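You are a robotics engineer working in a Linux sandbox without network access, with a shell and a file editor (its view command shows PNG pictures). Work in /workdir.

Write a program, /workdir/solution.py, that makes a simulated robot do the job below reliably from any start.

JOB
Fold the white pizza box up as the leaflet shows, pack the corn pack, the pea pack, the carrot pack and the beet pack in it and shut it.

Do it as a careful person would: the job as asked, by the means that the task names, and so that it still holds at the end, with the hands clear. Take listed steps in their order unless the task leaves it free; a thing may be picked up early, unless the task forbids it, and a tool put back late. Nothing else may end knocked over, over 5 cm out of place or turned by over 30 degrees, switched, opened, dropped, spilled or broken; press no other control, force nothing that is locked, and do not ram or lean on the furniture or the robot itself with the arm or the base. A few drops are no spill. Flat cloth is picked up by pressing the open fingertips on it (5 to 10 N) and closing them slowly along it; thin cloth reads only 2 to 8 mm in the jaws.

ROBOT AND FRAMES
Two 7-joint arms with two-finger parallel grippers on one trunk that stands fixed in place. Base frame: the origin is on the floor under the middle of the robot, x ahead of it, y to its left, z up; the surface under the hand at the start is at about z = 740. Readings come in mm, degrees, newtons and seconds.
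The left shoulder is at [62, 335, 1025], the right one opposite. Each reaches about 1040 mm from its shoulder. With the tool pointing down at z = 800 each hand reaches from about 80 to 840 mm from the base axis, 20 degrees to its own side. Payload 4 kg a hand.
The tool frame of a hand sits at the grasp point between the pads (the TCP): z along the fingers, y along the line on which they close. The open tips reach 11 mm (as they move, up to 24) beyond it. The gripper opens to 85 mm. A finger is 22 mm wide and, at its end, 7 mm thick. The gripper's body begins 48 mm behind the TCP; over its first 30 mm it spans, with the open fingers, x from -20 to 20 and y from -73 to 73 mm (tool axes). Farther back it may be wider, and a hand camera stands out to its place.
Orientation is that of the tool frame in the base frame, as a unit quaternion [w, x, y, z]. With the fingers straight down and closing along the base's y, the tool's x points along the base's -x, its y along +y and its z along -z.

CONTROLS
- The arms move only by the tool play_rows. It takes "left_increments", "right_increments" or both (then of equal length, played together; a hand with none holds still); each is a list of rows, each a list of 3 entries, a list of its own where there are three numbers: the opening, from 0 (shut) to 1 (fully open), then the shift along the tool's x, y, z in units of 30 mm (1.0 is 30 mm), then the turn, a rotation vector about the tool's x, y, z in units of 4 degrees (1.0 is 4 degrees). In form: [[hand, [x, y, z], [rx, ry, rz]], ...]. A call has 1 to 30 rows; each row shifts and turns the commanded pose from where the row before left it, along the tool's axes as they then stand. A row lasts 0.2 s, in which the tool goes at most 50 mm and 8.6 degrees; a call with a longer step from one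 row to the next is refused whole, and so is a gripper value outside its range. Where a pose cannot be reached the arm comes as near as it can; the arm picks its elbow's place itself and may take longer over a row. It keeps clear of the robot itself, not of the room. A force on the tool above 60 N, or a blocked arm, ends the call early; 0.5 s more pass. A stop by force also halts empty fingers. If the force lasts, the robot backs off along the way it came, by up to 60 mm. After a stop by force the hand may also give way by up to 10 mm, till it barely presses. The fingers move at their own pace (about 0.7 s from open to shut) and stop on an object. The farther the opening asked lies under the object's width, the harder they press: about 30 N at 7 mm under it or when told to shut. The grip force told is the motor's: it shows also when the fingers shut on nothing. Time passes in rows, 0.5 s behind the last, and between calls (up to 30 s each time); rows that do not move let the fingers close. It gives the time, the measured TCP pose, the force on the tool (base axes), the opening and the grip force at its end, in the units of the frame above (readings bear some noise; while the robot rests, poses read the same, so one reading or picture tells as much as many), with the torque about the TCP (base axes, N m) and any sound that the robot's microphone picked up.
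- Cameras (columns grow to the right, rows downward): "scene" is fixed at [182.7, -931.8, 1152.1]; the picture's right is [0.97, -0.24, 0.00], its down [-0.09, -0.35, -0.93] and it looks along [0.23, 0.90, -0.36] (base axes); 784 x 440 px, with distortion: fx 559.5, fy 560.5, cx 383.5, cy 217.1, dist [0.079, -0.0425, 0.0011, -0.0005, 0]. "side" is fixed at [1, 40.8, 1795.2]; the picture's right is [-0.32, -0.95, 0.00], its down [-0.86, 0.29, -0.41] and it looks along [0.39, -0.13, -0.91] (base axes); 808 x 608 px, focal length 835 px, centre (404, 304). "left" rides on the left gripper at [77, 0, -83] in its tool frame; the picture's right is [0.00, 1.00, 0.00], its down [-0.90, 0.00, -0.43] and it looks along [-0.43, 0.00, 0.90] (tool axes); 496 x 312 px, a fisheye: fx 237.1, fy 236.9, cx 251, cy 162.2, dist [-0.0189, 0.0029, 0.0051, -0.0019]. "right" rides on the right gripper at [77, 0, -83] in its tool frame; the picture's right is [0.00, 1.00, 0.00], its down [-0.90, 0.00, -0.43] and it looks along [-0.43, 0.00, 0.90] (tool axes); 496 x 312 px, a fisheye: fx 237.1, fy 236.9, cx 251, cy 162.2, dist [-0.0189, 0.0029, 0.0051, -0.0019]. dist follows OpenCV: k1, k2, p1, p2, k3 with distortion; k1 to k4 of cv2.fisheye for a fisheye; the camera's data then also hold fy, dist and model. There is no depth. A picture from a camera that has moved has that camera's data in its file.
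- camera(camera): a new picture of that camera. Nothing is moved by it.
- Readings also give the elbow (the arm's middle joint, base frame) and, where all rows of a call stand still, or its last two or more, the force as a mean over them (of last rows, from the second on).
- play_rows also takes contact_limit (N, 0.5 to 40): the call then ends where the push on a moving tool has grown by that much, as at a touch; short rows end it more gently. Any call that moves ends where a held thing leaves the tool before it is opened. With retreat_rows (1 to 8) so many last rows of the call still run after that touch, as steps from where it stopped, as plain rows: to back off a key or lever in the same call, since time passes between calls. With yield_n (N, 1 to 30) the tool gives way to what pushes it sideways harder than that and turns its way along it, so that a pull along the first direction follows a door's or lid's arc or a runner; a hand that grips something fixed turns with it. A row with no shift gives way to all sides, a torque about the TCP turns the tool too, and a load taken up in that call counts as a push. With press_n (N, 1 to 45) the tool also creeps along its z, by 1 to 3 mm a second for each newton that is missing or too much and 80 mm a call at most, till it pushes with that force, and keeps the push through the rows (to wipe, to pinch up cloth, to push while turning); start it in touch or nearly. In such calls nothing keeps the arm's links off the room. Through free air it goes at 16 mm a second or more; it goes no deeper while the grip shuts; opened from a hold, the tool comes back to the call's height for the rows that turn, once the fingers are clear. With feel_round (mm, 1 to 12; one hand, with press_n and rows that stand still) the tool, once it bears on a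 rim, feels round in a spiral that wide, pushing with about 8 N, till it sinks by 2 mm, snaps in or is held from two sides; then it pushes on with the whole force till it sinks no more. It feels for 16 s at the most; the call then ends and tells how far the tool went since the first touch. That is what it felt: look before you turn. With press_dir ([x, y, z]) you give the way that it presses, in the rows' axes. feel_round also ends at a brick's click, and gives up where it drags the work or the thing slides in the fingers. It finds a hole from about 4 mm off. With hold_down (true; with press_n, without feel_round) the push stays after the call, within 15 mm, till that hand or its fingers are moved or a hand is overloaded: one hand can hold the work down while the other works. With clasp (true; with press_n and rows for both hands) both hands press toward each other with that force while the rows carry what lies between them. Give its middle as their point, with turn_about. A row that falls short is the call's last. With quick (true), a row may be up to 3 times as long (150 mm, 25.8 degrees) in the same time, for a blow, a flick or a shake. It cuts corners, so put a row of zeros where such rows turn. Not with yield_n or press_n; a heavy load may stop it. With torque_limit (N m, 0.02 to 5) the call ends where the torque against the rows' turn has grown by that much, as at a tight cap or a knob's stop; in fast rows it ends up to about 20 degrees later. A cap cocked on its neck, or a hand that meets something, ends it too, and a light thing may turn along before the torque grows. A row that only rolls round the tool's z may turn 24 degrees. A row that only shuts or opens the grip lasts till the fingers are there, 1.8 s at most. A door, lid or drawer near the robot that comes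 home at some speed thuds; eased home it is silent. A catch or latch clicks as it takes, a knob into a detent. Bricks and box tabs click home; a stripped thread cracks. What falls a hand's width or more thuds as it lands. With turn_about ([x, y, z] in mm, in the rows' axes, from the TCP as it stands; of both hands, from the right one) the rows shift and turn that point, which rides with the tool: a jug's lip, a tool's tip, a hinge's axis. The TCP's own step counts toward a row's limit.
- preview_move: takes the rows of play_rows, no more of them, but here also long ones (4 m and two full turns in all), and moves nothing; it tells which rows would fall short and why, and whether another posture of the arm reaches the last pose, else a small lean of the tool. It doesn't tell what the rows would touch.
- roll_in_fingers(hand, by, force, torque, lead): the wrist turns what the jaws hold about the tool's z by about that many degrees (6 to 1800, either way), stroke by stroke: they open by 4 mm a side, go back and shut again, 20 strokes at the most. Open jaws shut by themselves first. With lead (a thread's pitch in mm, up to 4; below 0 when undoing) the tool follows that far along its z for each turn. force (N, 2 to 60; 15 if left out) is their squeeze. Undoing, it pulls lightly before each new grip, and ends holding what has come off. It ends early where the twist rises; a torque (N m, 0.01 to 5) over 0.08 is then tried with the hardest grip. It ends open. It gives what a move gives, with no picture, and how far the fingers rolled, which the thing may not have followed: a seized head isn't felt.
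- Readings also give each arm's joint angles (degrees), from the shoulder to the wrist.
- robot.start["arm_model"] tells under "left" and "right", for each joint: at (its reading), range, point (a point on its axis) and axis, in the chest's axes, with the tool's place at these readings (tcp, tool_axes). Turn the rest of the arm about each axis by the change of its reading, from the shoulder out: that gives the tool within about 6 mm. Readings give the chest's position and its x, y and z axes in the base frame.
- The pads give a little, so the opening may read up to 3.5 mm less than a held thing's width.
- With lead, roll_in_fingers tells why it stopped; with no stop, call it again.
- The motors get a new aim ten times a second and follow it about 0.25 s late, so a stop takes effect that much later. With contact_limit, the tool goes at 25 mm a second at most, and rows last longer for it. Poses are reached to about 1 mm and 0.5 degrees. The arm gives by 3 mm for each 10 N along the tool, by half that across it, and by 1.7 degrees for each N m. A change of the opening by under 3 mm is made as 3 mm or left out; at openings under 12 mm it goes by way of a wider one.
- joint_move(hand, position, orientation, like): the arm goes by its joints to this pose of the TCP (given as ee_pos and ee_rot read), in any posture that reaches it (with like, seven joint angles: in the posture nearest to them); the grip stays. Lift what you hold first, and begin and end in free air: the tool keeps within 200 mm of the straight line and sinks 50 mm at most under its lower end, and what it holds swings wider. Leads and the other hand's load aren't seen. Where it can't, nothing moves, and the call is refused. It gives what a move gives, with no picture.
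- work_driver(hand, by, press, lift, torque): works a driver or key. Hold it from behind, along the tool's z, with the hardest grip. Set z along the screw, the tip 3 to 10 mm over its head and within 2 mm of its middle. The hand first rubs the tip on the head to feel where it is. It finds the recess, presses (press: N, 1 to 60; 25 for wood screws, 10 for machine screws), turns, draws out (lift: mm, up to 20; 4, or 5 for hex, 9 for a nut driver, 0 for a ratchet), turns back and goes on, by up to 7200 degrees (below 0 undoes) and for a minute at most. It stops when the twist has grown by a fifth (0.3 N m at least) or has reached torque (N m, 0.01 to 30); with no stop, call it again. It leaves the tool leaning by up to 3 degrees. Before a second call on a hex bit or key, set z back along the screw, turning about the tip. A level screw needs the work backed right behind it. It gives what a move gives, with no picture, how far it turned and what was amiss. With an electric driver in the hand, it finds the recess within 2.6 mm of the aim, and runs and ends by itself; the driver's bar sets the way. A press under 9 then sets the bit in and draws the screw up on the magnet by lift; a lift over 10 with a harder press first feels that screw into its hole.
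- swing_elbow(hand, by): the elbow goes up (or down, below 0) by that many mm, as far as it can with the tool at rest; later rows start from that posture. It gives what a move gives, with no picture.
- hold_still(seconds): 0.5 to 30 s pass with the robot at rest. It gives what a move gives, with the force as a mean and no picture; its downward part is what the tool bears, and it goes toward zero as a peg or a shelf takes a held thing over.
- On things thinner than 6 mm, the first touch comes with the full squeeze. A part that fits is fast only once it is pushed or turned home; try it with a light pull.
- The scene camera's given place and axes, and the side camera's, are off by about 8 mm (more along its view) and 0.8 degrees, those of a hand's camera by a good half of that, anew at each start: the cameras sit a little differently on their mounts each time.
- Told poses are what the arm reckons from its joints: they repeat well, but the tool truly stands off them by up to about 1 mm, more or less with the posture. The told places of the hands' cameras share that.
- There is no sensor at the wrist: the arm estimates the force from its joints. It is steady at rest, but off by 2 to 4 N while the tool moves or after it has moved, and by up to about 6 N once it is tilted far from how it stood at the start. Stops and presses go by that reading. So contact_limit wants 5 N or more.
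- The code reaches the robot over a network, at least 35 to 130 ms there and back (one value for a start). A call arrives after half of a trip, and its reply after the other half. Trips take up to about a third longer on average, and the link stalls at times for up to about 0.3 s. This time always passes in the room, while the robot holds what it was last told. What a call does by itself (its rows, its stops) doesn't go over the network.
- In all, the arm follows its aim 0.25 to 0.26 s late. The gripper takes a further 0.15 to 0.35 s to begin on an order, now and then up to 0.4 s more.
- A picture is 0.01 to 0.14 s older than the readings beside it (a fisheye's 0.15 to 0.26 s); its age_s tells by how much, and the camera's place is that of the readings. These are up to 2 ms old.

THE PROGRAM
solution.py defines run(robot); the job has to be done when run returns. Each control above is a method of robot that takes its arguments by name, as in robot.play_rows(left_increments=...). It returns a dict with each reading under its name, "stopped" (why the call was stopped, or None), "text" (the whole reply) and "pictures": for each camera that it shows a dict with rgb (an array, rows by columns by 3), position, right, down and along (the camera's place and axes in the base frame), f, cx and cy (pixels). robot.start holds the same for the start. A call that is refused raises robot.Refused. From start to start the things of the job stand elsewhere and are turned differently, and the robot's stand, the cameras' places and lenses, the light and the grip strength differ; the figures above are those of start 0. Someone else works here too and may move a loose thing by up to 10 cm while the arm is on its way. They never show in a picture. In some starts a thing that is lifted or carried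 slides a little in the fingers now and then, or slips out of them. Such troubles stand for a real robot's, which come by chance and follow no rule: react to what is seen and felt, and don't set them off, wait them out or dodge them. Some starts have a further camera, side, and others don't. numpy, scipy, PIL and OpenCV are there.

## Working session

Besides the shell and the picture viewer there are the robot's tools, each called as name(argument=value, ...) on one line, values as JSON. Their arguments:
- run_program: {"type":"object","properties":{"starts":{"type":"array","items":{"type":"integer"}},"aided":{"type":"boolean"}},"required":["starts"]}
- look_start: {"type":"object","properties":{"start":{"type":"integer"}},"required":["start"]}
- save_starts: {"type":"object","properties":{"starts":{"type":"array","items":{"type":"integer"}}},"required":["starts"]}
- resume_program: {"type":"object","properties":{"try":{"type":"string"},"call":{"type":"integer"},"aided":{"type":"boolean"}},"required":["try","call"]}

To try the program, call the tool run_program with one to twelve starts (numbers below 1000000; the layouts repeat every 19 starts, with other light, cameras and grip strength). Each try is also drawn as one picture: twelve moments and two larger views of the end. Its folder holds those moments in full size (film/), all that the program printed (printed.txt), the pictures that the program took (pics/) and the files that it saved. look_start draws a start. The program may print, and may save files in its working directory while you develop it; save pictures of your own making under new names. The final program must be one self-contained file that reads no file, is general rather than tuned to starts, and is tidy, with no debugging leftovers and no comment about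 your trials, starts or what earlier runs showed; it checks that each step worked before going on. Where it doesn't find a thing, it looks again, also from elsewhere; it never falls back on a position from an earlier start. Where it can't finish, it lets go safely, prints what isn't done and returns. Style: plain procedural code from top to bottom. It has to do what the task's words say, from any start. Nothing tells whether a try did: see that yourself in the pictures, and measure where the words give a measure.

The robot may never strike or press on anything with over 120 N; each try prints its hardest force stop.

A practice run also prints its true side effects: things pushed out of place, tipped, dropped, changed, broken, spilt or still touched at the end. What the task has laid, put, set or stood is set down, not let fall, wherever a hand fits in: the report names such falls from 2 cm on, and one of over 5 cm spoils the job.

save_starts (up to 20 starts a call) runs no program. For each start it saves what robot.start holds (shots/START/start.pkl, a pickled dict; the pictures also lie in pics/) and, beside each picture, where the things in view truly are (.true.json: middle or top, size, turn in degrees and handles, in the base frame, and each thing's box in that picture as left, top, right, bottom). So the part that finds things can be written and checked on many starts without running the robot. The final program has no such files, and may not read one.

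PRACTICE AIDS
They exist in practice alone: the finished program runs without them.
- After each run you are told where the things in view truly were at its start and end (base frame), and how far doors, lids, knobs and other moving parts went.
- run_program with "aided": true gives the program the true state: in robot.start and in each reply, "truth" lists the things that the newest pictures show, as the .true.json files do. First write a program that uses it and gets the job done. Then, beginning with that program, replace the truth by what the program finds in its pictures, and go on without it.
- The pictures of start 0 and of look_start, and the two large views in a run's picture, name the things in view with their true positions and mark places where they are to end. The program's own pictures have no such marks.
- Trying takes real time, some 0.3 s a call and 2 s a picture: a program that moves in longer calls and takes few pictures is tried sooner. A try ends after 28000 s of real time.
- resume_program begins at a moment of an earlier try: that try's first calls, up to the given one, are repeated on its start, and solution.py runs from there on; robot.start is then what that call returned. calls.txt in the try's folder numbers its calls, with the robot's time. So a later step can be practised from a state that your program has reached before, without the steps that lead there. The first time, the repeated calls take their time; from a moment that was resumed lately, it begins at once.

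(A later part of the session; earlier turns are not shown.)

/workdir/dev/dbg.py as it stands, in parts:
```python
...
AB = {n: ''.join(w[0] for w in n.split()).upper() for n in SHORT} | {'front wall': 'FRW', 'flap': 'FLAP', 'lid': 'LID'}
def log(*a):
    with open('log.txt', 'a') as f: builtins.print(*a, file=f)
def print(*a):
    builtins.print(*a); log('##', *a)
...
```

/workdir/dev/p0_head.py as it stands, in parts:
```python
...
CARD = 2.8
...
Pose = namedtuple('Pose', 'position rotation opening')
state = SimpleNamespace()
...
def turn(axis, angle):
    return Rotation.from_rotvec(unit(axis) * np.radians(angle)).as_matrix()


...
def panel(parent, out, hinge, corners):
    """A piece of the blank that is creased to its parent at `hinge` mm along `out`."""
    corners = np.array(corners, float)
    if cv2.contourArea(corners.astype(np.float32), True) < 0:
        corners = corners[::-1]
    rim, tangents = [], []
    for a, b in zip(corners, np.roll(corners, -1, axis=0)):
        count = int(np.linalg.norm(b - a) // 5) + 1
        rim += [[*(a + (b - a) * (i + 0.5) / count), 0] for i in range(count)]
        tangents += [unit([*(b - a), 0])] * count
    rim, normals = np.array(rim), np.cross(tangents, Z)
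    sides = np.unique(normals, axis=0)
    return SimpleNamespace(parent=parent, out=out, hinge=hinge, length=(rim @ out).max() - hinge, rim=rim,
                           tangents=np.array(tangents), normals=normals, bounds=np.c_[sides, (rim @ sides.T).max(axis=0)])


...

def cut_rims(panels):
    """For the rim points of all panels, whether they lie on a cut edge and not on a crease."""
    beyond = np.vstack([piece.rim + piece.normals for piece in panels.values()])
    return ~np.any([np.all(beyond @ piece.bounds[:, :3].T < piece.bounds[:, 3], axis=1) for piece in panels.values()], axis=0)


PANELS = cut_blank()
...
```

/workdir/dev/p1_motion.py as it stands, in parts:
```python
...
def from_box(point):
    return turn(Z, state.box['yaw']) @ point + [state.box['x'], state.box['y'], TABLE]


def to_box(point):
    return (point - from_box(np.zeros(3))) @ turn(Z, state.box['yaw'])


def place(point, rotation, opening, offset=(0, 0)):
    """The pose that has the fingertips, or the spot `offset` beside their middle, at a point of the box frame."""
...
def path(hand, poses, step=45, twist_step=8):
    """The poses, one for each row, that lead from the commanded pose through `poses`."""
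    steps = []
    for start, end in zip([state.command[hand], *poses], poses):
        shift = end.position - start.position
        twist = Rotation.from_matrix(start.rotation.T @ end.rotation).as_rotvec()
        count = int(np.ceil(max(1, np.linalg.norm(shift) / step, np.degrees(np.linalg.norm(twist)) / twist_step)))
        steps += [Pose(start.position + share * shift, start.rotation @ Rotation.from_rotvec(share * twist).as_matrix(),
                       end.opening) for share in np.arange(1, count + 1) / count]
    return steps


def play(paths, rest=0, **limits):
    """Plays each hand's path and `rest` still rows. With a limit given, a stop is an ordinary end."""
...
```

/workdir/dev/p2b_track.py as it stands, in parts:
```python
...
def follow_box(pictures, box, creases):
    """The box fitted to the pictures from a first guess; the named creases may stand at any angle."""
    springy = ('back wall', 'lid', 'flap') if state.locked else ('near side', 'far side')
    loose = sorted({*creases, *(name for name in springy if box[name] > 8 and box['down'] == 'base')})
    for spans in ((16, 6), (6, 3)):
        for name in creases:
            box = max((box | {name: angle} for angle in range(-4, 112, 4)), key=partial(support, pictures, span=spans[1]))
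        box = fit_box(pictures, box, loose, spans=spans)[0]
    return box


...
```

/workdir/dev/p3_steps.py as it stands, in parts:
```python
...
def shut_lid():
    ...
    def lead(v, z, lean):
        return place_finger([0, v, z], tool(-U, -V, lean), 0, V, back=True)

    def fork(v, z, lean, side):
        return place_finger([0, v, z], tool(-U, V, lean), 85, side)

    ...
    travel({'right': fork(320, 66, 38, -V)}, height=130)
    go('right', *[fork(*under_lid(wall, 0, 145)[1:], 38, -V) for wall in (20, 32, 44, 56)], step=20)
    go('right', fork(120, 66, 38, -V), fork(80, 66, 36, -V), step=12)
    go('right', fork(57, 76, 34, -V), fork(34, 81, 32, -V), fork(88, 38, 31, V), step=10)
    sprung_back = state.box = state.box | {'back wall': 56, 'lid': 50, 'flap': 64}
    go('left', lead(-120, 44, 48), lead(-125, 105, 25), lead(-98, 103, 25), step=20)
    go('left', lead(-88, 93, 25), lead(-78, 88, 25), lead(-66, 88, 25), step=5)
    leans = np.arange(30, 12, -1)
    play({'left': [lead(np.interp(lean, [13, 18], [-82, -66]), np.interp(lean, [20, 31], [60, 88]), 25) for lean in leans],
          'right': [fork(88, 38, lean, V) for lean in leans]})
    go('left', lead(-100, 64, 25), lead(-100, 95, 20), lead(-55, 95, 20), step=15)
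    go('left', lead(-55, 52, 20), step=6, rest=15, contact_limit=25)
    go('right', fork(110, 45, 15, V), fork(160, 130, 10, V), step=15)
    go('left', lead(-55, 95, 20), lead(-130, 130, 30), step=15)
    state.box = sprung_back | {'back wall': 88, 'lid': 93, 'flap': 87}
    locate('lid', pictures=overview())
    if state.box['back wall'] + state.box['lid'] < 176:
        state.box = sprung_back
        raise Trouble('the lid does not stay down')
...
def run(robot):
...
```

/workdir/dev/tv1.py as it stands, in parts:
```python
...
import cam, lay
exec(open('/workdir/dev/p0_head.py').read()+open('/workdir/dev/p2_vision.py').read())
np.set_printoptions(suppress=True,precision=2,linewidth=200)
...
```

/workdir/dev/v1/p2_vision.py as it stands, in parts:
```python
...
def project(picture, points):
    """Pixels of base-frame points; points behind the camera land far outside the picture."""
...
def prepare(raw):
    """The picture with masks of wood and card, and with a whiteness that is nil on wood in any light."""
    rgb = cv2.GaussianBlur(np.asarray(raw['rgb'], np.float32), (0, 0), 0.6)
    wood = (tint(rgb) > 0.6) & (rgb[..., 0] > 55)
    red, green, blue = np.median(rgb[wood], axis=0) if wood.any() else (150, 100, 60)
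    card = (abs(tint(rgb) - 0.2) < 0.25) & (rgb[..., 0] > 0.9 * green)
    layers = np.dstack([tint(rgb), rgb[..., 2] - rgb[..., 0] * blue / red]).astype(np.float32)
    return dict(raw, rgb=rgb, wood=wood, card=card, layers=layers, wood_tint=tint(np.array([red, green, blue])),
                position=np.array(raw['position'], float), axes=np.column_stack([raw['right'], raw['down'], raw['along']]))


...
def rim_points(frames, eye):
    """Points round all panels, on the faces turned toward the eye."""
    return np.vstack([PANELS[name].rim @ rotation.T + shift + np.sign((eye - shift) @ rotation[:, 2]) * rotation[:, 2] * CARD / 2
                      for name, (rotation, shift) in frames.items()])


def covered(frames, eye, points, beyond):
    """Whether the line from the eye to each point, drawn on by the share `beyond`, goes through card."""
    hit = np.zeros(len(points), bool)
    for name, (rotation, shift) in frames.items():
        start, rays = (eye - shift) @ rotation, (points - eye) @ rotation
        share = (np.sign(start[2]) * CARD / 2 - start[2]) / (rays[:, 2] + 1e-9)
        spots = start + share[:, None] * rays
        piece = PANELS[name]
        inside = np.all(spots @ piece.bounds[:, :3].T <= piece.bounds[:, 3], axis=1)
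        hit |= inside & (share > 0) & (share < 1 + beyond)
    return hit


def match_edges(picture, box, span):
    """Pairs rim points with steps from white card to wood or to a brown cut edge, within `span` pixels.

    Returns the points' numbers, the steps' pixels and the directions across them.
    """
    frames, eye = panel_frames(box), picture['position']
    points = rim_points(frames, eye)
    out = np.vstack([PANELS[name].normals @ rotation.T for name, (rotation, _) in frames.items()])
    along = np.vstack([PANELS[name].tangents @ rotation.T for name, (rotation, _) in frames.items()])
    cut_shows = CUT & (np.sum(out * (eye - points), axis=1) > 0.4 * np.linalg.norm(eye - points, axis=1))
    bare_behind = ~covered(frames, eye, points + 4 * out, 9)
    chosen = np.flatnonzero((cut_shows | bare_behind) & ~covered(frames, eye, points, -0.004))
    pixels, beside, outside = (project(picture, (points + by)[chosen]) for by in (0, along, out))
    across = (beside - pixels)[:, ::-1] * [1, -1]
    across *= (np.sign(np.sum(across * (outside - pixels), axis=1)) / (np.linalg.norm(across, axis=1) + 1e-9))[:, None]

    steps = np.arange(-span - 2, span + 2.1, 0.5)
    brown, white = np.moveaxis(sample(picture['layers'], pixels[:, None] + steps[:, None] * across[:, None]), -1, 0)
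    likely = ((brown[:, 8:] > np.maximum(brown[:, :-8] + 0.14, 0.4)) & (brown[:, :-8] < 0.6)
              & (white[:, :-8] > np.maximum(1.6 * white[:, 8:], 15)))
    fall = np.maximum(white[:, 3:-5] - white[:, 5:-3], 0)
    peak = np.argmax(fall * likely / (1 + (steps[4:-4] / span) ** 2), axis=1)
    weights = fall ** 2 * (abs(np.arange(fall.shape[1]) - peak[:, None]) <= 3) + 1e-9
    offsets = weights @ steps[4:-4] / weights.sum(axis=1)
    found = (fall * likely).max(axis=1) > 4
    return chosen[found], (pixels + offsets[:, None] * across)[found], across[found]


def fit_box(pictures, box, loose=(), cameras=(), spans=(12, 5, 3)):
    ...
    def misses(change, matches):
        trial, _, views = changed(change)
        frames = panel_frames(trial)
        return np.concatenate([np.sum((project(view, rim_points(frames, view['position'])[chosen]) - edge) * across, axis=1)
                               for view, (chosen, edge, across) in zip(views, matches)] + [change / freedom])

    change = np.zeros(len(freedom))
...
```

```bash
cd /workdir && python3 - <<'E'
def sub(p,*pairs):
    s=open(p).read()
    for a,b in pairs:
        assert s.count(a)==1,(p,a)
        s=s.replace(a,b)
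    open(p,'w').write(s)
sub('dev/p0_head.py',
("""    sides = np.unique(normals, axis=0)
""","""    sides = np.unique(normals, axis=0)
    bounds = np.c_[sides, (rim @ sides.T).max(axis=0)]
"""),
("normals=normals, bounds=np.c_[sides, (rim @ sides.T).max(axis=0)])","normals=normals, bounds=bounds)"),
('''def cut_rims(panels):''','''def on_panel(piece, points):
    return np.all(points @ piece.bounds[:, :3].T < piece.bounds[:, 3], axis=1)


def cut_rims(panels):'''),
("np.all(beyond @ piece.bounds[:, :3].T < piece.bounds[:, 3], axis=1) for","on_panel(piece, beyond) for"))
sub('dev/p1_motion.py',
("""def to_box(point):
    return (point - from_box(np.zeros(3))) @ turn(Z, state.box['yaw'])


""",""),
("""        steps += [Pose(start.position + share * shift, start.rotation @ Rotation.from_rotvec(share * twist).as_matrix(),
                       end.opening) for share in np.arange(1, count + 1) / count]
""","""        for share in np.arange(1, count + 1) / count:
            rotation = start.rotation @ Rotation.from_rotvec(share * twist).as_matrix()
            steps.append(Pose(start.position + share * shift, rotation, end.opening))
"""))
sub('dev/dbg.py',("def log(*a):","def to_box(point): return (point - from_box(np.zeros(3))) @ turn(Z, state.box['yaw'])\ndef log(*a):"))
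sub('dev/p2_vision.py',
("""    return dict(raw, rgb=rgb""","""    axes = np.column_stack([raw['right'], raw['down'], raw['along']])
    return dict(raw, rgb=rgb"""),
("float), axes=np.column_stack([raw['right'], raw['down'], raw['along']]))","float), axes=axes)"),
("""    return np.vstack([PANELS[name].rim @ rotation.T + shift + np.sign((eye - shift) @ rotation[:, 2]) * rotation[:, 2] * CARD / 2
""","""    return np.vstack([(PANELS[name].rim + np.sign((eye - shift) @ rotation[:, 2]) * Z * CARD / 2) @ rotation.T + shift
"""),
("""        spots = start + share[:, None] * rays
        piece = PANELS[name]
        inside = np.all(spots @ piece.bounds[:, :3].T <= piece.bounds[:, 3], axis=1)
        hit |= inside & (share > 0) & (share < 1 + beyond)
""","""        hit |= on_panel(PANELS[name], start + share[:, None] * rays) & (share > 0) & (share < 1 + beyond)
"""),
("""    across *= (np.sign(np.sum(across * (outside - pixels), axis=1)) / (np.linalg.norm(across, axis=1) + 1e-9))[:, None]
""","""    across *= np.sign(np.sum(across * (outside - pixels), axis=1, keepdims=True))
    across /= np.linalg.norm(across, axis=1, keepdims=True) + 1e-9
"""),
("""        return np.concatenate([np.sum((project(view, rim_points(frames, view['position'])[chosen]) - edge) * across, axis=1)
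                               for view, (chosen, edge, across) in zip(views, matches)] + [change / freedom])
""","""        off = [np.sum((project(view, rim_points(frames, view['position'])[chosen]) - edge) * across, axis=1)
               for view, (chosen, edge, across) in zip(views, matches)]
        return np.concatenate([*off, change / freedom])
"""))
sub('dev/p2b_track.py',
("""            box = max((box | {name: angle} for angle in range(-4, 112, 4)), key=partial(support, pictures, span=spans[1]))
""","""            guesses = [box | {name: angle} for angle in range(-4, 112, 4)]
            box = max(guesses, key=partial(support, pictures, span=spans[1]))
"""))
sub('dev/p3_steps.py',
("""    play({'left': [lead(np.interp(lean, [13, 18], [-82, -66]), np.interp(lean, [20, 31], [60, 88]), 25) for lean in leans],
          'right': [fork(88, 38, lean, V) for lean in leans]})
""","""    tuck = zip(np.interp(leans, [13, 18], [-82, -66]), np.interp(leans, [20, 31], [60, 88]))
    play({'left': [lead(v, z, 25) for v, z in tuck], 'right': [fork(88, 38, lean, V) for lean in leans]})
"""))
E
python3 - <<'E'
import numpy as np
a={}; exec(open('/workdir/solution.py').read(),a)
import subprocess; subprocess.run(['/workdir/mk','final'])
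b={}; exec(open('/workdir/solution.py').read(),b)
print((a['CUT']==b['CUT']).all())
box=dict.fromkeys(a['PANELS'],40)|dict(x=400,y=0,yaw=170,down='base'); eye=np.array([300,100,1000.])
f=a['panel_frames'](box); p=a['rim_points'](f,eye)
print(abs(p-b['rim_points'](f,eye)).max(), (a['covered'](f,eye,p,-0.004)==b['covered'](f,eye,p,-0.004)).all())
E
cd /workdir; grep -n -B3 -A2 '^# -----' solution.py | grep -v '^--' | cut -c1-60 | head -70; sed -n '/^def roll_inner_wall/,/^def fold_front_wall/p' solution.py
```

```text
1126 solution.py
True
1.1368683772161603e-13 True
30-    """A step did not go as it should."""
31-
32-
33:# -------------------------------------------------------
34-
35-def unit(vector):
122-    return {name: (laid @ rotation, laid @ shift + origi
123-
124-
125:# ------------------------------------------------------
126-
127-def tool(camera_side, lean_to=U, lean=0):
149-    return place(point, rotation, opening, (0, np.sign(r
150-
151-
152:# ------------------------------------------------------
153-
154-UPRIGHT = {'left': [35, 20, 0, 95, 0, 65, -35], 'right':
291-        give = np.clip(sag / felt, 0.3, 0.6) if felt > 4
292-        go(hand, shifted(hand, -Z * give * (push - felt)
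293-
294:# ------------------------------------------------------
295-
296-GRID = 4.0
364-    return (cv2.dilate if cells > 0 else cv2.erode)(mask
365-
366-
367:# ------------------------------------------------------
368-
369-def outlines(box):
544-    return dict(preferred, x=GRID_X[cell], y=GRID_Y[cell
545-
546-
547:# ------------------------------------------------------
548-
549-# Each vegetable's red, green and blue as shares of its 
615-    raise Trouble(f'the {name} is not to be seen')
616-
617-
618:# ------------------------------------------------------
619-
620-def survey_pose(hand, heading, height, lean=0):
707-        raise Trouble('the box cannot be slid to its wor
708-
709-
710:# ------------------------------------------------------
711-
712-def check_place(*creases):
963-    fold_flap()
964-
965-
966:# ------------------------------------------------------
967-
968-def over_pack(pack, height, opening):
1065-        raise Trouble('the lid does not stay down')
1066-
1067-
1068:# -----------------------------------------------------
1069-
1070-def let_go():
def roll_inner_wall():
    """With the front wall between the fingers, rolls the inner wall over the ears and down inside."""
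    def at(v, z, tilt, opening=46):
        return place_finger([-50, v, z], tool(-U, -V, tilt), opening, V)

    swing('left', at(-175, 130, 45), LEANING)
    go('left', at(-175, 66, 45), rest=3)
    go('left', at(-135, 66, 45), at(-100, 78, 45), at(-66, 79, 45), step=12)
    go('left', at(-56, 73, 45), at(-51.5, 62, 40), at(-51, 50, 35), step=5, twist_step=3)
    # The jaws rise as they close, so that their friction lifts the tabs clear of the base.
    for pose in ((-53.5, 39, 20, 37), (-60, 31, 8, 28), (-74, 32, 0, 18), (-78.3, 34, 0, 10)):
        go('left', at(*pose), step=5, twist_step=3)
    call('hold_still', seconds=3)
    go('left', at(-78.3, 22, 0, 10), step=2)


def press_tabs_home():
    """While the left hand keeps the rolled wall together, the right one presses it down into its slots."""
    def at(height):
        return place([62, -79, height], tool(V, V, 22), 0)

    travel({'right': at(70)}, height=100)
    go('right', at(54), step=6)
    press('right', 35)
    for push in (35, 45, 45, 50):
        if state.clicks >= 2:
            break
        # The pinch brings the tabs over their slots, but it also brakes the wall until it is let go.
        press('right', 20)
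        grip('left', 0, rest=2)
        press('right', push)
        grip('left', 16, rest=8)
    press('right', 48)
    call('hold_still', seconds=2)
    go('right', at(80))
    grip('left', 40, rest=2)
    travel({'right': place([0, 130, 130], tool(V), 85)})
    go('left', place([-50, -83, 120], tool(-U), 40))
    swing('left', place([0, -83, 130], tool(-U), 40), UPRIGHT['left'])


def fold_front_wall():
```

```bash
cd /workdir && sed -i '1i\\' dev/p2_vision.py && head -4 dev/p2_vision.py | cut -c1-30 && ./mk
```

```text
# ----------------------------

1204 solution.py
```

run_program(starts=[200,201,202,203,204,205,206,207,208,209], aided=false)

```text
start 200: the program ran to its end; ended at 843 s after 514 calls; force stops 0; side effects: none; picture: runs/058_start200/film.png
truly, at the start (base frame, mm): white pizza box middle [355.0, -150.0, 741.0], turned -177.0 degrees; corn pack middle [320.0, 143.0, 753.0], turned -2.0 degrees; white pizza box inside top [355.0, -152.0, 743.0], turned -177.0 degrees; pea pack middle [398.0, 136.0, 753.0], turned -7.0 degrees; carrot pack middle [329.0, 238.0, 753.0], turned -9.0 degrees; beet pack middle [407.0, 231.0, 753.0], turned -3.0 degrees; white pizza box left front ear middle [456.0, -32.0, 741.0], turned to -0.0 degrees (shut 90.0, open 0.0); white pizza box left side middle [462.0, -145.0, 741.0], turned to -0.0 degrees (shut 90.0, open 0.0); white pizza box front wall middle [349.0, -39.0, 741.0], turned to -0.0 degrees (shut 90.0, open 0.0); white pizza box wall top middle [348.0, -10.0, 741.0], turned to -0.0 degrees (shut 90.0, open 0.0); white pizza box inner wall middle [347.0, 18.0, 741.0], turned to -0.0 degrees (shut 90.0, open 0.0); box folding leaflet middle [694.0, -229.0, 873.0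], turned -84.0 degrees; white pizza box left back ear middle [467.0, -256.0, 741.0], turned to 0.0 degrees (shut 90.0, open 0.0); white pizza box back wall middle [361.0, -262.0, 741.0], turned to -0.0 degrees (shut 90.0, open 0.0); white pizza box right front ear middle [243.0, -43.0, 741.0], turned to -0.0 degrees (shut 90.0, open 0.0); white pizza box right side middle [249.0, -156.0, 741.0], turned to -0.0 degrees (shut 90.0, open 0.0)
truly, at the end (base frame, mm): white pizza box middle [424.0, -44.0, 741.0], turned -180.0 degrees; corn pack middle [391.0, -78.0, 752.0], turned -90.0 degrees; white pizza box inside top [424.0, -46.0, 743.0], turned -180.0 degrees; pea pack middle [459.0, -77.0, 752.0], turned -89.0 degrees; carrot pack middle [392.0, -14.0, 752.0], turned -90.0 degrees; beet pack middle [458.0, -14.0, 752.0], turned -90.0 degrees; white pizza box wall top middle [423.0, 40.0, 792.0], turned to 89.1 degrees (shut 90.0, open 0.0); white pizza box lid middle [424.0, -51.0, 789.0], turned to 94.2 degrees (shut 90.0, open 0.0); white pizza box inner wall middle [423.0, 36.0, 767.0], turned to 90.1 degrees (shut 90.0, open 0.0); white pizza box front wall middle [423.0, 43.0, 767.0], turned to 89.4 degrees (shut 90.0, open 0.0); white pizza box lid flap middle [423.0, 31.0, 766.0], turned to 85.6 degrees (shut 90.0, open 0.0); white pizza box right front ear middle [371.0, 39.0, 767.0], turned to 89.6 degrees (shut 90.0, open 0.0); white pizza box left front ear middle [475.0, 40.0, 767.0], turned to 89.6 degrees (shut 90.0, open 0.0); white pizza box right lid wing middle [349.0, -49.0, 770.0], turned to 95.9 degrees (shut 90.0, open 0.0); white pizza box right side middle [342.0, -44.0, 767.0], turned to 89.7 degrees (shut 90.0, open 0.0); white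 pizza box left lid wing middle [499.0, -48.0, 770.0], turned to 96.2 degrees (shut 90.0, open 0.0)
truly, parts that move: white pizza box left front ear turns from 90 (shut) to 0 (open) degrees: -0 at the start, -15.5 to 157.4 on the way, 89.6 at the end; white pizza box left side turns from 90 (shut) to 0 (open) degrees: -0 at the start, -0 to 141.9 on the way, 89.7 at the end; white pizza box front wall turns from 90 (shut) to 0 (open) degrees: -0 at the start, -0 to 91.7 on the way, 89.4 at the end; white pizza box wall top turns from 90 (shut) to 0 (open) degrees: -0 at the start, -0 to 95.2 on the way, 89.1 at the end; white pizza box inner wall turns from 90 (shut) to 0 (open) degrees: -0 at the start, -0 to 121 on the way, 90.1 at the end; white pizza box left back ear turns from 90 (shut) to 0 (open) degrees: 0 at the start, -15.3 to 158.3 on the way, 89.4 at the end; white pizza box back wall turns from 90 (shut) to 0 (open) degrees: -0 at the start, -1.3 to 90.6 on the way, 87.6 at the end; white pizza box right front ear turns from 90 (shut) to 0 (open) degrees: -0 at the start, -14.8 to 157.5 on the way, 89.6 at the end
The box is folded, packed and shut.

start 201: the program ran to its end; ended at 891 s after 522 calls; force stops 0; side effects: none; picture: runs/058_start201/film.png
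truly, at the start (base frame, mm): white pizza box middle [415.0, -205.0, 741.0], turned 161.0 degrees; corn pack middle [314.0, 223.0, 753.0], turned -106.0 degrees; white pizza box inside top [414.0, -207.0, 743.0], turned 161.0 degrees; pea pack middle [289.0, 149.0, 753.0], turned -111.0 degrees; carrot pack middle [405.0, 193.0, 753.0], turned -113.0 degrees; beet pack middle [380.0, 119.0, 753.0], turned -107.0 degrees; box folding leaflet middle [686.0, -164.0, 873.0], turned -96.0 degrees; white pizza box left side middle [516.0, -239.0, 741.0], turned to -0.0 degrees (shut 90.0, open 0.0); white pizza box left front ear middle [552.0, -133.0, 741.0], turned to -0.0 degrees (shut 90.0, open 0.0); white pizza box front wall middle [451.0, -99.0, 741.0], turned to -0.0 degrees (shut 90.0, open 0.0); white pizza box wall top middle [460.0, -72.0, 741.0], turned to -0.0 degrees (shut 90.0, open 0.0); white pizza box inner wall middle [469.0, -46.0, 741.0], turned to 0.0 degrees (shut 90.0, open 0.0); white pizza box left back ear middle [480.0, -345.0, 741.0], turned to 0.0 degrees (shut 90.0, open 0.0); white pizza box back wall middle [379.0, -311.0, 741.0], turned to -0.0 degrees (shut 90.0, open 0.0); white pizza box right side middle [314.0, -171.0, 741.0], turned to -0.0 degrees (shut 90.0, open 0.0); white pizza box right front ear middle [350.0, -64.0, 741.0], turned to -0.0 degrees (shut 90.0, open 0.0)
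truly, at the end (base frame, mm): white pizza box middle [419.0, -44.0, 741.0], turned -180.0 degrees; corn pack middle [387.0, -78.0, 752.0], turned -90.0 degrees; white pizza box inside top [419.0, -45.0, 743.0], turned -180.0 degrees; pea pack middle [454.0, -78.0, 752.0], turned -90.0 degrees; carrot pack middle [388.0, -14.0, 752.0], turned -90.0 degrees; beet pack middle [454.0, -14.0, 752.0], turned -90.0 degrees; white pizza box wall top middle [419.0, 40.0, 792.0], turned to 87.2 degrees (shut 90.0, open 0.0); white pizza box lid middle [419.0, -51.0, 789.0], turned to 93.9 degrees (shut 90.0, open 0.0); white pizza box inner wall middle [419.0, 36.0, 767.0], turned to 92.0 degrees (shut 90.0, open 0.0); white pizza box front wall middle [419.0, 43.0, 767.0], turned to 89.4 degrees (shut 90.0, open 0.0); white pizza box lid flap middle [419.0, 32.0, 767.0], turned to 85.8 degrees (shut 90.0, open 0.0); white pizza box right front ear middle [367.0, 40.0, 767.0], turned to 89.6 degrees (shut 90.0, open 0.0); white pizza box left front ear middle [471.0, 40.0, 767.0], turned to 89.6 degrees (shut 90.0, open 0.0); white pizza box right lid wing middle [344.0, -48.0, 770.0], turned to 95.4 degrees (shut 90.0, open 0.0); white pizza box right side middle [337.0, -44.0, 767.0], turned to 89.7 degrees (shut 90.0, open 0.0); white pizza box left lid wing middle [494.0, -48.0, 770.0], turned to 96.4 degrees (shut 90.0, open 0.0)
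truly, parts that move: white pizza box left side turns from 90 (shut) to 0 (open) degrees: -0 at the start, -0 to 141.9 on the way, 89.7 at the end; white pizza box left front ear turns from 90 (shut) to 0 (open) degrees: -0 at the start, -15.7 to 156.6 on the way, 89.6 at the end; white pizza box front wall turns from 90 (shut) to 0 (open) degrees: -0 at the start, -0 to 91.6 on the way, 89.4 at the end; white pizza box wall top turns from 90 (shut) to 0 (open) degrees: -0 at the start, -0 to 95 on the way, 87.2 at the end; white pizza box inner wall turns from 90 (shut) to 0 (open) degrees: 0 at the start, 0 to 121 on the way, 92 at the end; white pizza box left back ear turns from 90 (shut) to 0 (open) degrees: 0 at the start, -15.7 to 157.6 on the way, 89.4 at the end; white pizza box back wall turns from 90 (shut) to 0 (open) degrees: -0 at the start, -0.5 to 90.6 on the way, 87.6 at the end; white pizza box right side turns from 90 (shut) to 0 (open) degrees: -0 at the start, -0 to 141.3 on the way, 89.7 at the end
The box is folded, packed and shut.

start 202: the program ran to its end; ended at 930 s after 566 calls; force stops 0; side effects: none; picture: runs/058_start202/film.png
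truly, at the start (base frame, mm): white pizza box middle [334.0, -168.0, 741.0], turned -173.0 degrees; corn pack middle [443.0, 222.0, 753.0], turned 154.0 degrees; white pizza box inside top [334.0, -170.0, 743.0], turned -173.0 degrees; pea pack middle [375.0, 259.0, 753.0], turned 149.0 degrees; carrot pack middle [397.0, 138.0, 753.0], turned 147.0 degrees; beet pack middle [328.0, 175.0, 753.0], turned 153.0 degrees; box folding leaflet middle [729.0, -208.0, 873.0], turned -89.0 degrees; white pizza box left side middle [440.0, -156.0, 741.0], turned to -0.0 degrees (shut 90.0, open 0.0); white pizza box left front ear middle [427.0, -44.0, 741.0], turned to -0.0 degrees (shut 90.0, open 0.0); white pizza box left back ear middle [452.0, -266.0, 741.0], turned to 0.0 degrees (shut 90.0, open 0.0); pack tray middle [386.0, 198.0, 745.0], turned 151.0 degrees; white pizza box front wall middle [321.0, -57.0, 741.0], turned to -0.0 degrees (shut 90.0, open 0.0); white pizza box wall top middle [318.0, -29.0, 741.0], turned to -0.0 degrees (shut 90.0, open 0.0); white pizza box back wall middle [347.0, -279.0, 741.0], turned to -0.0 degrees (shut 90.0, open 0.0); white pizza box inner wall middle [314.0, -1.0, 741.0], turned to 0.0 degrees (shut 90.0, open 0.0); white pizza box left lid wing middle [455.0, -377.0, 741.0], turned to 0.0 degrees (shut 90.0, open 0.0)
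truly, at the end (base frame, mm): white pizza box middle [420.0, -42.0, 741.0], turned -180.0 degrees; corn pack middle [386.0, -75.0, 752.0], turned 91.0 degrees; white pizza box inside top [420.0, -43.0, 743.0], turned -180.0 degrees; pea pack middle [453.0, -75.0, 752.0], turned 91.0 degrees; carrot pack middle [385.0, -11.0, 752.0], turned 90.0 degrees; beet pack middle [453.0, -12.0, 752.0], turned 90.0 degrees; white pizza box wall top middle [419.0, 42.0, 792.0], turned to 86.3 degrees (shut 90.0, open 0.0); white pizza box lid middle [420.0, -49.0, 789.0], turned to 94.4 degrees (shut 90.0, open 0.0); white pizza box inner wall middle [419.0, 38.0, 767.0], turned to 92.9 degrees (shut 90.0, open 0.0); white pizza box front wall middle [419.0, 45.0, 767.0], turned to 89.4 degrees (shut 90.0, open 0.0); white pizza box lid flap middle [420.0, 34.0, 765.0], turned to 85.3 degrees (shut 90.0, open 0.0); white pizza box right front ear middle [367.0, 42.0, 767.0], turned to 89.6 degrees (shut 90.0, open 0.0); white pizza box left front ear middle [472.0, 42.0, 767.0], turned to 89.6 degrees (shut 90.0, open 0.0); white pizza box right lid wing middle [345.0, -46.0, 769.0], turned to 95.8 degrees (shut 90.0, open 0.0); white pizza box right side middle [338.0, -42.0, 767.0], turned to 89.7 degrees (shut 90.0, open 0.0); white pizza box left lid wing middle [495.0, -46.0, 769.0], turned to 96.3 degrees (shut 90.0, open 0.0)
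truly, parts that move: white pizza box left side turns from 90 (shut) to 0 (open) degrees: -0 at the start, -0 to 141.8 on the way, 89.7 at the end; white pizza box left front ear turns from 90 (shut) to 0 (open) degrees: -0 at the start, -15.1 to 156.8 on the way, 89.6 at the end; white pizza box left back ear turns from 90 (shut) to 0 (open) degrees: 0 at the start, -15 to 155.9 on the way, 89.4 at the end; white pizza box front wall turns from 90 (shut) to 0 (open) degrees: -0 at the start, -0 to 91.3 on the way, 89.4 at the end; white pizza box wall top turns from 90 (shut) to 0 (open) degrees: -0 at the start, -0 to 95 on the way, 86.3 at the end; white pizza box back wall turns from 90 (shut) to 0 (open) degrees: -0 at the start, -0.8 to 90.5 on the way, 87.6 at the end; white pizza box inner wall turns from 90 (shut) to 0 (open) degrees: 0 at the start, 0 to 120.8 on the way, 92.9 at the end; white pizza box left lid wing turns from 90 (shut) to 0 (open) degrees: 0 at the start, 0 to 162.2 on the way, 96.3 at the end
Setback: the left hand does not get where it should
The box is folded, packed and shut.

start 203: the program ran to its end; ended at 860 s after 538 calls; force stops 0; side effects: none; picture: runs/058_start203/film.png
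truly, at the start (base frame, mm): white pizza box middle [343.0, -165.0, 741.0], turned 176.0 degrees; corn pack middle [417.0, 166.0, 753.0], turned 75.0 degrees; white pizza box inside top [343.0, -167.0, 743.0], turned 176.0 degrees; pea pack middle [441.0, 240.0, 753.0], turned 70.0 degrees; carrot pack middle [326.0, 196.0, 753.0], turned 68.0 degrees; beet pack middle [350.0, 270.0, 753.0], turned 74.0 degrees; box folding leaflet middle [669.0, -240.0, 873.0], turned -107.0 degrees; white pizza box left side middle [449.0, -172.0, 741.0], turned to -0.0 degrees (shut 90.0, open 0.0); white pizza box left front ear middle [457.0, -60.0, 741.0], turned to -0.0 degrees (shut 90.0, open 0.0); white pizza box left back ear middle [441.0, -283.0, 741.0], turned to 0.0 degrees (shut 90.0, open 0.0); white pizza box front wall middle [351.0, -53.0, 741.0], turned to -0.0 degrees (shut 90.0, open 0.0); white pizza box wall top middle [352.0, -25.0, 741.0], turned to -0.0 degrees (shut 90.0, open 0.0); pack tray middle [383.0, 218.0, 745.0], turned 72.0 degrees; white pizza box inner wall middle [354.0, 3.0, 741.0], turned to 0.0 degrees (shut 90.0, open 0.0); white pizza box back wall middle [335.0, -276.0, 741.0], turned to -0.0 degrees (shut 90.0, open 0.0); white pizza box left lid wing middle [423.0, -393.0, 741.0], turned to 0.0 degrees (shut 90.0, open 0.0)
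truly, at the end (base frame, mm): white pizza box middle [420.0, -36.0, 741.0], turned 180.0 degrees; corn pack middle [386.0, -70.0, 752.0], turned 90.0 degrees; white pizza box inside top [420.0, -38.0, 743.0], turned 180.0 degrees; pea pack middle [454.0, -71.0, 752.0], turned 90.0 degrees; carrot pack middle [382.0, -7.0, 752.0], turned 90.0 degrees; beet pack middle [453.0, -7.0, 752.0], turned 90.0 degrees; white pizza box wall top middle [420.0, 47.0, 792.0], turned to 88.0 degrees (shut 90.0, open 0.0); white pizza box lid middle [420.0, -43.0, 789.0], turned to 94.1 degrees (shut 90.0, open 0.0); white pizza box inner wall middle [420.0, 43.0, 767.0], turned to 91.2 degrees (shut 90.0, open 0.0); white pizza box front wall middle [420.0, 51.0, 767.0], turned to 89.4 degrees (shut 90.0, open 0.0); white pizza box lid flap middle [420.0, 39.0, 766.0], turned to 85.7 degrees (shut 90.0, open 0.0); white pizza box right front ear middle [368.0, 47.0, 767.0], turned to 89.6 degrees (shut 90.0, open 0.0); white pizza box left front ear middle [473.0, 47.0, 767.0], turned to 89.6 degrees (shut 90.0, open 0.0); white pizza box right lid wing middle [345.0, -41.0, 770.0], turned to 95.1 degrees (shut 90.0, open 0.0); white pizza box right side middle [339.0, -36.0, 767.0], turned to 89.7 degrees (shut 90.0, open 0.0); white pizza box left lid wing middle [495.0, -41.0, 770.0], turned to 96.9 degrees (shut 90.0, open 0.0)
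truly, parts that move: white pizza box left side turns from 90 (shut) to 0 (open) degrees: -0 at the start, -0 to 141.9 on the way, 89.7 at the end; white pizza box left front ear turns from 90 (shut) to 0 (open) degrees: -0 at the start, -16.1 to 156 on the way, 89.6 at the end; white pizza box left back ear turns from 90 (shut) to 0 (open) degrees: 0 at the start, -16.1 to 157.4 on the way, 89.4 at the end; white pizza box front wall turns from 90 (shut) to 0 (open) degrees: -0 at the start, -0 to 91.4 on the way, 89.4 at the end; white pizza box wall top turns from 90 (shut) to 0 (open) degrees: -0 at the start, -0 to 95.2 on the way, 88 at the end; white pizza box inner wall turns from 90 (shut) to 0 (open) degrees: 0 at the start, 0 to 120.1 on the way, 91.2 at the end; white pizza box back wall turns from 90 (shut) to 0 (open) degrees: -0 at the start, -1.7 to 90.6 on the way, 87.6 at the end; white pizza box left lid wing turns from 90 (shut) to 0 (open) degrees: 0 at the start, 0 to 163.2 on the way, 96.9 at the end
Setback: the carrot pack has slipped out
The box is folded, packed and shut.

start 204: the program ran to its end; ended at 865 s after 523 calls; force stops 0; side effects: none; picture: runs/058_start204/film.png
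truly, at the start (base frame, mm): white pizza box middle [483.0, -72.0, 741.0], turned -180.0 degrees; corn pack middle [462.0, 331.0, 753.0], turned -167.0 degrees; white pizza box inside top [483.0, -74.0, 743.0], turned -180.0 degrees; pea pack middle [385.0, 319.0, 753.0], turned -172.0 degrees; carrot pack middle [478.0, 237.0, 753.0], turned -174.0 degrees; beet pack middle [401.0, 224.0, 753.0], turned -168.0 degrees; white pizza box right side middle [376.0, -72.0, 741.0], turned to -0.0 degrees (shut 90.0, open 0.0); white pizza box right front ear middle [376.0, 41.0, 741.0], turned to -0.0 degrees (shut 90.0, open 0.0); white pizza box front wall middle [483.0, 40.0, 741.0], turned to -0.0 degrees (shut 90.0, open 0.0); white pizza box wall top middle [483.0, 68.0, 741.0], turned to -0.0 degrees (shut 90.0, open 0.0); white pizza box right back ear middle [376.0, -183.0, 741.0], turned to 0.0 degrees (shut 90.0, open 0.0); white pizza box inner wall middle [483.0, 96.0, 741.0], turned to 0.0 degrees (shut 90.0, open 0.0); white pizza box back wall middle [483.0, -184.0, 741.0], turned to -0.0 degrees (shut 90.0, open 0.0); white pizza box left side middle [589.0, -72.0, 741.0], turned to -0.0 degrees (shut 90.0, open 0.0); white pizza box left front ear middle [589.0, 41.0, 741.0], turned to -0.0 degrees (shut 90.0, open 0.0); pack tray middle [432.0, 278.0, 745.0], turned -170.0 degrees
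truly, at the end (base frame, mm): white pizza box middle [421.0, -39.0, 741.0], turned -180.0 degrees; corn pack middle [389.0, -73.0, 752.0], turned -89.0 degrees; white pizza box inside top [421.0, -41.0, 743.0], turned -180.0 degrees; pea pack middle [458.0, -72.0, 752.0], turned -89.0 degrees; beet pack middle [457.0, -8.0, 752.0], turned -90.0 degrees; white pizza box wall top middle [421.0, 44.0, 792.0], turned to 86.0 degrees (shut 90.0, open 0.0); white pizza box lid middle [421.0, -46.0, 789.0], turned to 93.9 degrees (shut 90.0, open 0.0); white pizza box inner wall middle [421.0, 41.0, 767.0], turned to 93.1 degrees (shut 90.0, open 0.0); white pizza box lid flap middle [421.0, 36.0, 767.0], turned to 85.9 degrees (shut 90.0, open 0.0); white pizza box front wall middle [421.0, 48.0, 767.0], turned to 89.4 degrees (shut 90.0, open 0.0); white pizza box left front ear middle [473.0, 45.0, 767.0], turned to 89.6 degrees (shut 90.0, open 0.0); white pizza box right lid wing middle [346.0, -44.0, 770.0], turned to 95.2 degrees (shut 90.0, open 0.0); white pizza box right side middle [340.0, -40.0, 767.0], turned to 89.7 degrees (shut 90.0, open 0.0); white pizza box left lid wing middle [496.0, -43.0, 770.0], turned to 97.1 degrees (shut 90.0, open 0.0); white pizza box left side middle [503.0, -39.0, 767.0], turned to 89.7 degrees (shut 90.0, open 0.0); white pizza box back wall middle [422.0, -127.0, 767.0], turned to 87.6 degrees (shut 90.0, open 0.0)
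truly, parts that move: white pizza box right side turns from 90 (shut) to 0 (open) degrees: -0 at the start, -0 to 141.1 on the way, 89.7 at the end; white pizza box right front ear turns from 90 (shut) to 0 (open) degrees: -0 at the start, -13.7 to 157.3 on the way, 89.6 at the end; white pizza box front wall turns from 90 (shut) to 0 (open) degrees: -0 at the start, -0 to 91.4 on the way, 89.4 at the end; white pizza box wall top turns from 90 (shut) to 0 (open) degrees: -0 at the start, -0 to 95.2 on the way, 86 at the end; white pizza box right back ear turns from 90 (shut) to 0 (open) degrees: 0 at the start, -13.7 to 157.6 on the way, 89.4 at the end; white pizza box inner wall turns from 90 (shut) to 0 (open) degrees: 0 at the start, 0 to 120.9 on the way, 93.1 at the end; white pizza box back wall turns from 90 (shut) to 0 (open) degrees: -0 at the start, -1.3 to 90.5 on the way, 87.6 at the end; white pizza box left side turns from 90 (shut) to 0 (open) degrees: -0 at the start, -0 to 142.4 on the way, 89.7 at the end
The box is folded, packed and shut.

start 205: the program ran to its end; ended at 874 s after 506 calls; force stops 0; side effects: none; picture: runs/058_start205/film.png
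truly, at the start (base frame, mm): white pizza box middle [423.0, -194.0, 741.0], turned 179.0 degrees; corn pack middle [437.0, 90.0, 753.0], turned 93.0 degrees; white pizza box inside top [423.0, -196.0, 743.0], turned 179.0 degrees; pea pack middle [437.0, 168.0, 753.0], turned 88.0 degrees; carrot pack middle [341.0, 90.0, 753.0], turned 86.0 degrees; beet pack middle [341.0, 168.0, 753.0], turned 92.0 degrees; white pizza box left back ear middle [528.0, -307.0, 741.0], turned to 0.0 degrees (shut 90.0, open 0.0); white pizza box left side middle [530.0, -196.0, 741.0], turned to -0.0 degrees (shut 90.0, open 0.0); white pizza box back wall middle [421.0, -306.0, 741.0], turned to -0.0 degrees (shut 90.0, open 0.0); box folding leaflet middle [705.0, -169.0, 873.0], turned -96.0 degrees; pack tray middle [389.0, 129.0, 745.0], turned 90.0 degrees; white pizza box left lid wing middle [516.0, -417.0, 741.0], turned to 0.0 degrees (shut 90.0, open 0.0); white pizza box lid middle [420.0, -412.0, 741.0], turned to 0.0 degrees (shut 90.0, open 0.0); white pizza box right back ear middle [315.0, -304.0, 741.0], turned to 0.0 degrees (shut 90.0, open 0.0); white pizza box right side middle [316.0, -192.0, 741.0], turned to -0.0 degrees (shut 90.0, open 0.0); white pizza box left front ear middle [531.0, -83.0, 741.0], turned to -0.0 degrees (shut 90.0, open 0.0)
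truly, at the end (base frame, mm): white pizza box middle [421.0, -46.0, 741.0], turned -180.0 degrees; corn pack middle [386.0, -79.0, 752.0], turned 90.0 degrees; white pizza box inside top [421.0, -48.0, 743.0], turned -180.0 degrees; pea pack middle [454.0, -79.0, 752.0], turned 91.0 degrees; carrot pack middle [385.0, -15.0, 752.0], turned 90.0 degrees; beet pack middle [453.0, -16.0, 752.0], turned 90.0 degrees; white pizza box wall top middle [421.0, 37.0, 792.0], turned to 88.2 degrees (shut 90.0, open 0.0); white pizza box lid middle [421.0, -53.0, 789.0], turned to 94.2 degrees (shut 90.0, open 0.0); white pizza box inner wall middle [421.0, 34.0, 767.0], turned to 90.9 degrees (shut 90.0, open 0.0); white pizza box front wall middle [421.0, 41.0, 767.0], turned to 89.4 degrees (shut 90.0, open 0.0); white pizza box lid flap middle [421.0, 29.0, 766.0], turned to 85.5 degrees (shut 90.0, open 0.0); white pizza box right front ear middle [368.0, 37.0, 767.0], turned to 89.6 degrees (shut 90.0, open 0.0); white pizza box left front ear middle [473.0, 37.0, 767.0], turned to 89.6 degrees (shut 90.0, open 0.0); white pizza box right lid wing middle [346.0, -51.0, 769.0], turned to 95.4 degrees (shut 90.0, open 0.0); white pizza box right side middle [339.0, -46.0, 767.0], turned to 89.7 degrees (shut 90.0, open 0.0); white pizza box left lid wing middle [496.0, -50.0, 769.0], turned to 96.9 degrees (shut 90.0, open 0.0)
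truly, parts that move: white pizza box left back ear turns from 90 (shut) to 0 (open) degrees: 0 at the start, -14.3 to 157.7 on the way, 89.4 at the end; white pizza box left side turns from 90 (shut) to 0 (open) degrees: -0 at the start, -0 to 141.5 on the way, 89.7 at the end; white pizza box back wall turns from 90 (shut) to 0 (open) degrees: -0 at the start, -0.3 to 90.6 on the way, 87.6 at the end; white pizza box left lid wing turns from 90 (shut) to 0 (open) degrees: 0 at the start, 0 to 163 on the way, 96.9 at the end; white pizza box lid turns from 90 (shut) to 0 (open) degrees: 0 at the start, -1.2 to 94.2 on the way, 94.2 at the end; white pizza box right back ear turns from 90 (shut) to 0 (open) degrees: 0 at the start, -14.3 to 157.4 on the way, 89.4 at the end; white pizza box right side turns from 90 (shut) to 0 (open) degrees: -0 at the start, -0 to 141.4 on the way, 89.7 at the end; white pizza box left front ear turns from 90 (shut) to 0 (open) degrees: -0 at the start, -14.4 to 156.1 on the way, 89.6 at the end
The box is folded, packed and shut.

start 206: the program ran to its end; ended at 846 s after 519 calls; force stops 0; side effects: none; picture: runs/058_start206/film.png
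truly, at the start (base frame, mm): white pizza box middle [458.0, -164.0, 741.0], turned 172.0 degrees; corn pack middle [475.0, 138.0, 753.0], turned 93.0 degrees; white pizza box inside top [458.0, -166.0, 743.0], turned 172.0 degrees; pea pack middle [475.0, 216.0, 753.0], turned 88.0 degrees; carrot pack middle [379.0, 138.0, 753.0], turned 86.0 degrees; beet pack middle [379.0, 216.0, 753.0], turned 92.0 degrees; white pizza box front wall middle [473.0, -54.0, 741.0], turned to -0.0 degrees (shut 90.0, open 0.0); white pizza box wall top middle [477.0, -26.0, 741.0], turned to -0.0 degrees (shut 90.0, open 0.0); white pizza box inner wall middle [481.0, 2.0, 741.0], turned to -0.0 degrees (shut 90.0, open 0.0); white pizza box right front ear middle [368.0, -39.0, 741.0], turned to -0.0 degrees (shut 90.0, open 0.0); box folding leaflet middle [698.0, -111.0, 873.0], turned -91.0 degrees; white pizza box right side middle [352.0, -150.0, 741.0], turned to -0.0 degrees (shut 90.0, open 0.0); white pizza box left front ear middle [579.0, -67.0, 741.0], turned to -0.0 degrees (shut 90.0, open 0.0); white pizza box left side middle [564.0, -179.0, 741.0], turned to -0.0 degrees (shut 90.0, open 0.0); pack tray middle [427.0, 177.0, 745.0], turned 90.0 degrees; white pizza box back wall middle [443.0, -275.0, 741.0], turned to -0.0 degrees (shut 90.0, open 0.0)
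truly, at the end (base frame, mm): white pizza box middle [420.0, -37.0, 741.0], turned 179.0 degrees; corn pack middle [385.0, -70.0, 752.0], turned 89.0 degrees; white pizza box inside top [420.0, -39.0, 743.0], turned 179.0 degrees; pea pack middle [452.0, -72.0, 752.0], turned 89.0 degrees; carrot pack middle [387.0, -7.0, 752.0], turned 89.0 degrees; beet pack middle [454.0, -8.0, 752.0], turned 89.0 degrees; white pizza box wall top middle [422.0, 46.0, 792.0], turned to 89.0 degrees (shut 90.0, open 0.0); white pizza box lid middle [420.0, -44.0, 789.0], turned to 94.4 degrees (shut 90.0, open 0.0); white pizza box inner wall middle [422.0, 42.0, 767.0], turned to 90.2 degrees (shut 90.0, open 0.0); white pizza box front wall middle [422.0, 49.0, 767.0], turned to 89.4 degrees (shut 90.0, open 0.0); white pizza box lid flap middle [422.0, 38.0, 765.0], turned to 85.3 degrees (shut 90.0, open 0.0); white pizza box right front ear middle [370.0, 47.0, 767.0], turned to 89.6 degrees (shut 90.0, open 0.0); white pizza box left front ear middle [474.0, 45.0, 767.0], turned to 89.6 degrees (shut 90.0, open 0.0); white pizza box right lid wing middle [345.0, -40.0, 769.0], turned to 95.4 degrees (shut 90.0, open 0.0); white pizza box right side middle [339.0, -36.0, 767.0], turned to 89.8 degrees (shut 90.0, open 0.0); white pizza box left lid wing middle [495.0, -43.0, 769.0], turned to 96.7 degrees (shut 90.0, open 0.0)
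truly, parts that move: white pizza box front wall turns from 90 (shut) to 0 (open) degrees: -0 at the start, -0 to 91.6 on the way, 89.4 at the end; white pizza box wall top turns from 90 (shut) to 0 (open) degrees: -0 at the start, -0 to 95.3 on the way, 89 at the end; white pizza box inner wall turns from 90 (shut) to 0 (open) degrees: -0 at the start, -0 to 121.6 on the way, 90.2 at the end; white pizza box right front ear turns from 90 (shut) to 0 (open) degrees: -0 at the start, -17.7 to 157.9 on the way, 89.6 at the end; white pizza box right side turns from 90 (shut) to 0 (open) degrees: -0 at the start, -0 to 142.5 on the way, 89.8 at the end; white pizza box left front ear turns from 90 (shut) to 0 (open) degrees: -0 at the start, -12.7 to 155.6 on the way, 89.6 at the end; white pizza box left side turns from 90 (shut) to 0 (open) degrees: -0 at the start, -0 to 140.7 on the way, 89.8 at the end; white pizza box back wall turns from 90 (shut) to 0 (open) degrees: -0 at the start, -1.6 to 90.5 on the way, 87.6 at the end
The box is folded, packed and shut.

start 207: the program ran to its end; ended at 880 s after 542 calls; force stops 0; side effects: none; picture: runs/058_start207/film.png
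truly, at the start (base frame, mm): white pizza box middle [424.0, -173.0, 741.0], turned 174.0 degrees; corn pack middle [464.0, 269.0, 753.0], turned -152.0 degrees; white pizza box inside top [424.0, -174.0, 743.0], turned 174.0 degrees; pea pack middle [393.0, 236.0, 753.0], turned -157.0 degrees; carrot pack middle [505.0, 183.0, 753.0], turned -159.0 degrees; beet pack middle [434.0, 149.0, 753.0], turned -153.0 degrees; white pizza box left side middle [530.0, -184.0, 741.0], turned to -0.0 degrees (shut 90.0, open 0.0); white pizza box left back ear middle [519.0, -294.0, 741.0], turned to 0.0 degrees (shut 90.0, open 0.0); white pizza box back wall middle [413.0, -284.0, 741.0], turned to -0.0 degrees (shut 90.0, open 0.0); pack tray middle [449.0, 209.0, 745.0], turned -155.0 degrees; white pizza box left front ear middle [542.0, -72.0, 741.0], turned to -0.0 degrees (shut 90.0, open 0.0); white pizza box front wall middle [435.0, -62.0, 741.0], turned to -0.0 degrees (shut 90.0, open 0.0); box folding leaflet middle [765.0, -206.0, 873.0], turned -91.0 degrees; white pizza box wall top middle [438.0, -33.0, 741.0], turned to -0.0 degrees (shut 90.0, open 0.0); white pizza box right side middle [318.0, -162.0, 741.0], turned to -0.0 degrees (shut 90.0, open 0.0); white pizza box left lid wing middle [497.0, -403.0, 741.0], turned to 0.0 degrees (shut 90.0, open 0.0)
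truly, at the end (base frame, mm): white pizza box middle [420.0, -40.0, 741.0], turned -180.0 degrees; corn pack middle [389.0, -73.0, 752.0], turned -90.0 degrees; white pizza box inside top [420.0, -42.0, 743.0], turned -180.0 degrees; pea pack middle [457.0, -73.0, 752.0], turned -90.0 degrees; carrot pack middle [389.0, -10.0, 752.0], turned -90.0 degrees; beet pack middle [456.0, -10.0, 752.0], turned -90.0 degrees; white pizza box wall top middle [420.0, 44.0, 792.0], turned to 87.5 degrees (shut 90.0, open 0.0); white pizza box lid middle [420.0, -47.0, 789.0], turned to 94.4 degrees (shut 90.0, open 0.0); white pizza box inner wall middle [420.0, 40.0, 767.0], turned to 91.6 degrees (shut 90.0, open 0.0); white pizza box front wall middle [420.0, 47.0, 767.0], turned to 89.4 degrees (shut 90.0, open 0.0); white pizza box lid flap middle [420.0, 35.0, 765.0], turned to 85.4 degrees (shut 90.0, open 0.0); white pizza box right front ear middle [368.0, 43.0, 767.0], turned to 89.6 degrees (shut 90.0, open 0.0); white pizza box left front ear middle [473.0, 44.0, 767.0], turned to 89.6 degrees (shut 90.0, open 0.0); white pizza box right lid wing middle [345.0, -45.0, 769.0], turned to 95.4 degrees (shut 90.0, open 0.0); white pizza box right side middle [339.0, -40.0, 767.0], turned to 89.7 degrees (shut 90.0, open 0.0); white pizza box left lid wing middle [495.0, -44.0, 769.0], turned to 96.4 degrees (shut 90.0, open 0.0)
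truly, parts that move: white pizza box left side turns from 90 (shut) to 0 (open) degrees: -0 at the start, -0 to 141.3 on the way, 89.7 at the end; white pizza box left back ear turns from 90 (shut) to 0 (open) degrees: 0 at the start, -14 to 157.1 on the way, 89.4 at the end; white pizza box back wall turns from 90 (shut) to 0 (open) degrees: -0 at the start, -1.7 to 90.6 on the way, 87.6 at the end; white pizza box left front ear turns from 90 (shut) to 0 (open) degrees: -0 at the start, -14 to 155.7 on the way, 89.6 at the end; white pizza box front wall turns from 90 (shut) to 0 (open) degrees: -0 at the start, -0 to 91.4 on the way, 89.4 at the end; white pizza box wall top turns from 90 (shut) to 0 (open) degrees: -0 at the start, -0 to 95.3 on the way, 87.5 at the end; white pizza box right side turns from 90 (shut) to 0 (open) degrees: -0 at the start, -0 to 141.9 on the way, 89.7 at the end; white pizza box left lid wing turns from 90 (shut) to 0 (open) degrees: 0 at the start, 0 to 162.4 on the way, 96.4 at the end
The box is folded, packed and shut.

start 208: the program ran to its end; ended at 901 s after 543 calls; force stops 0; side effects: none; picture: runs/058_start208/film.png
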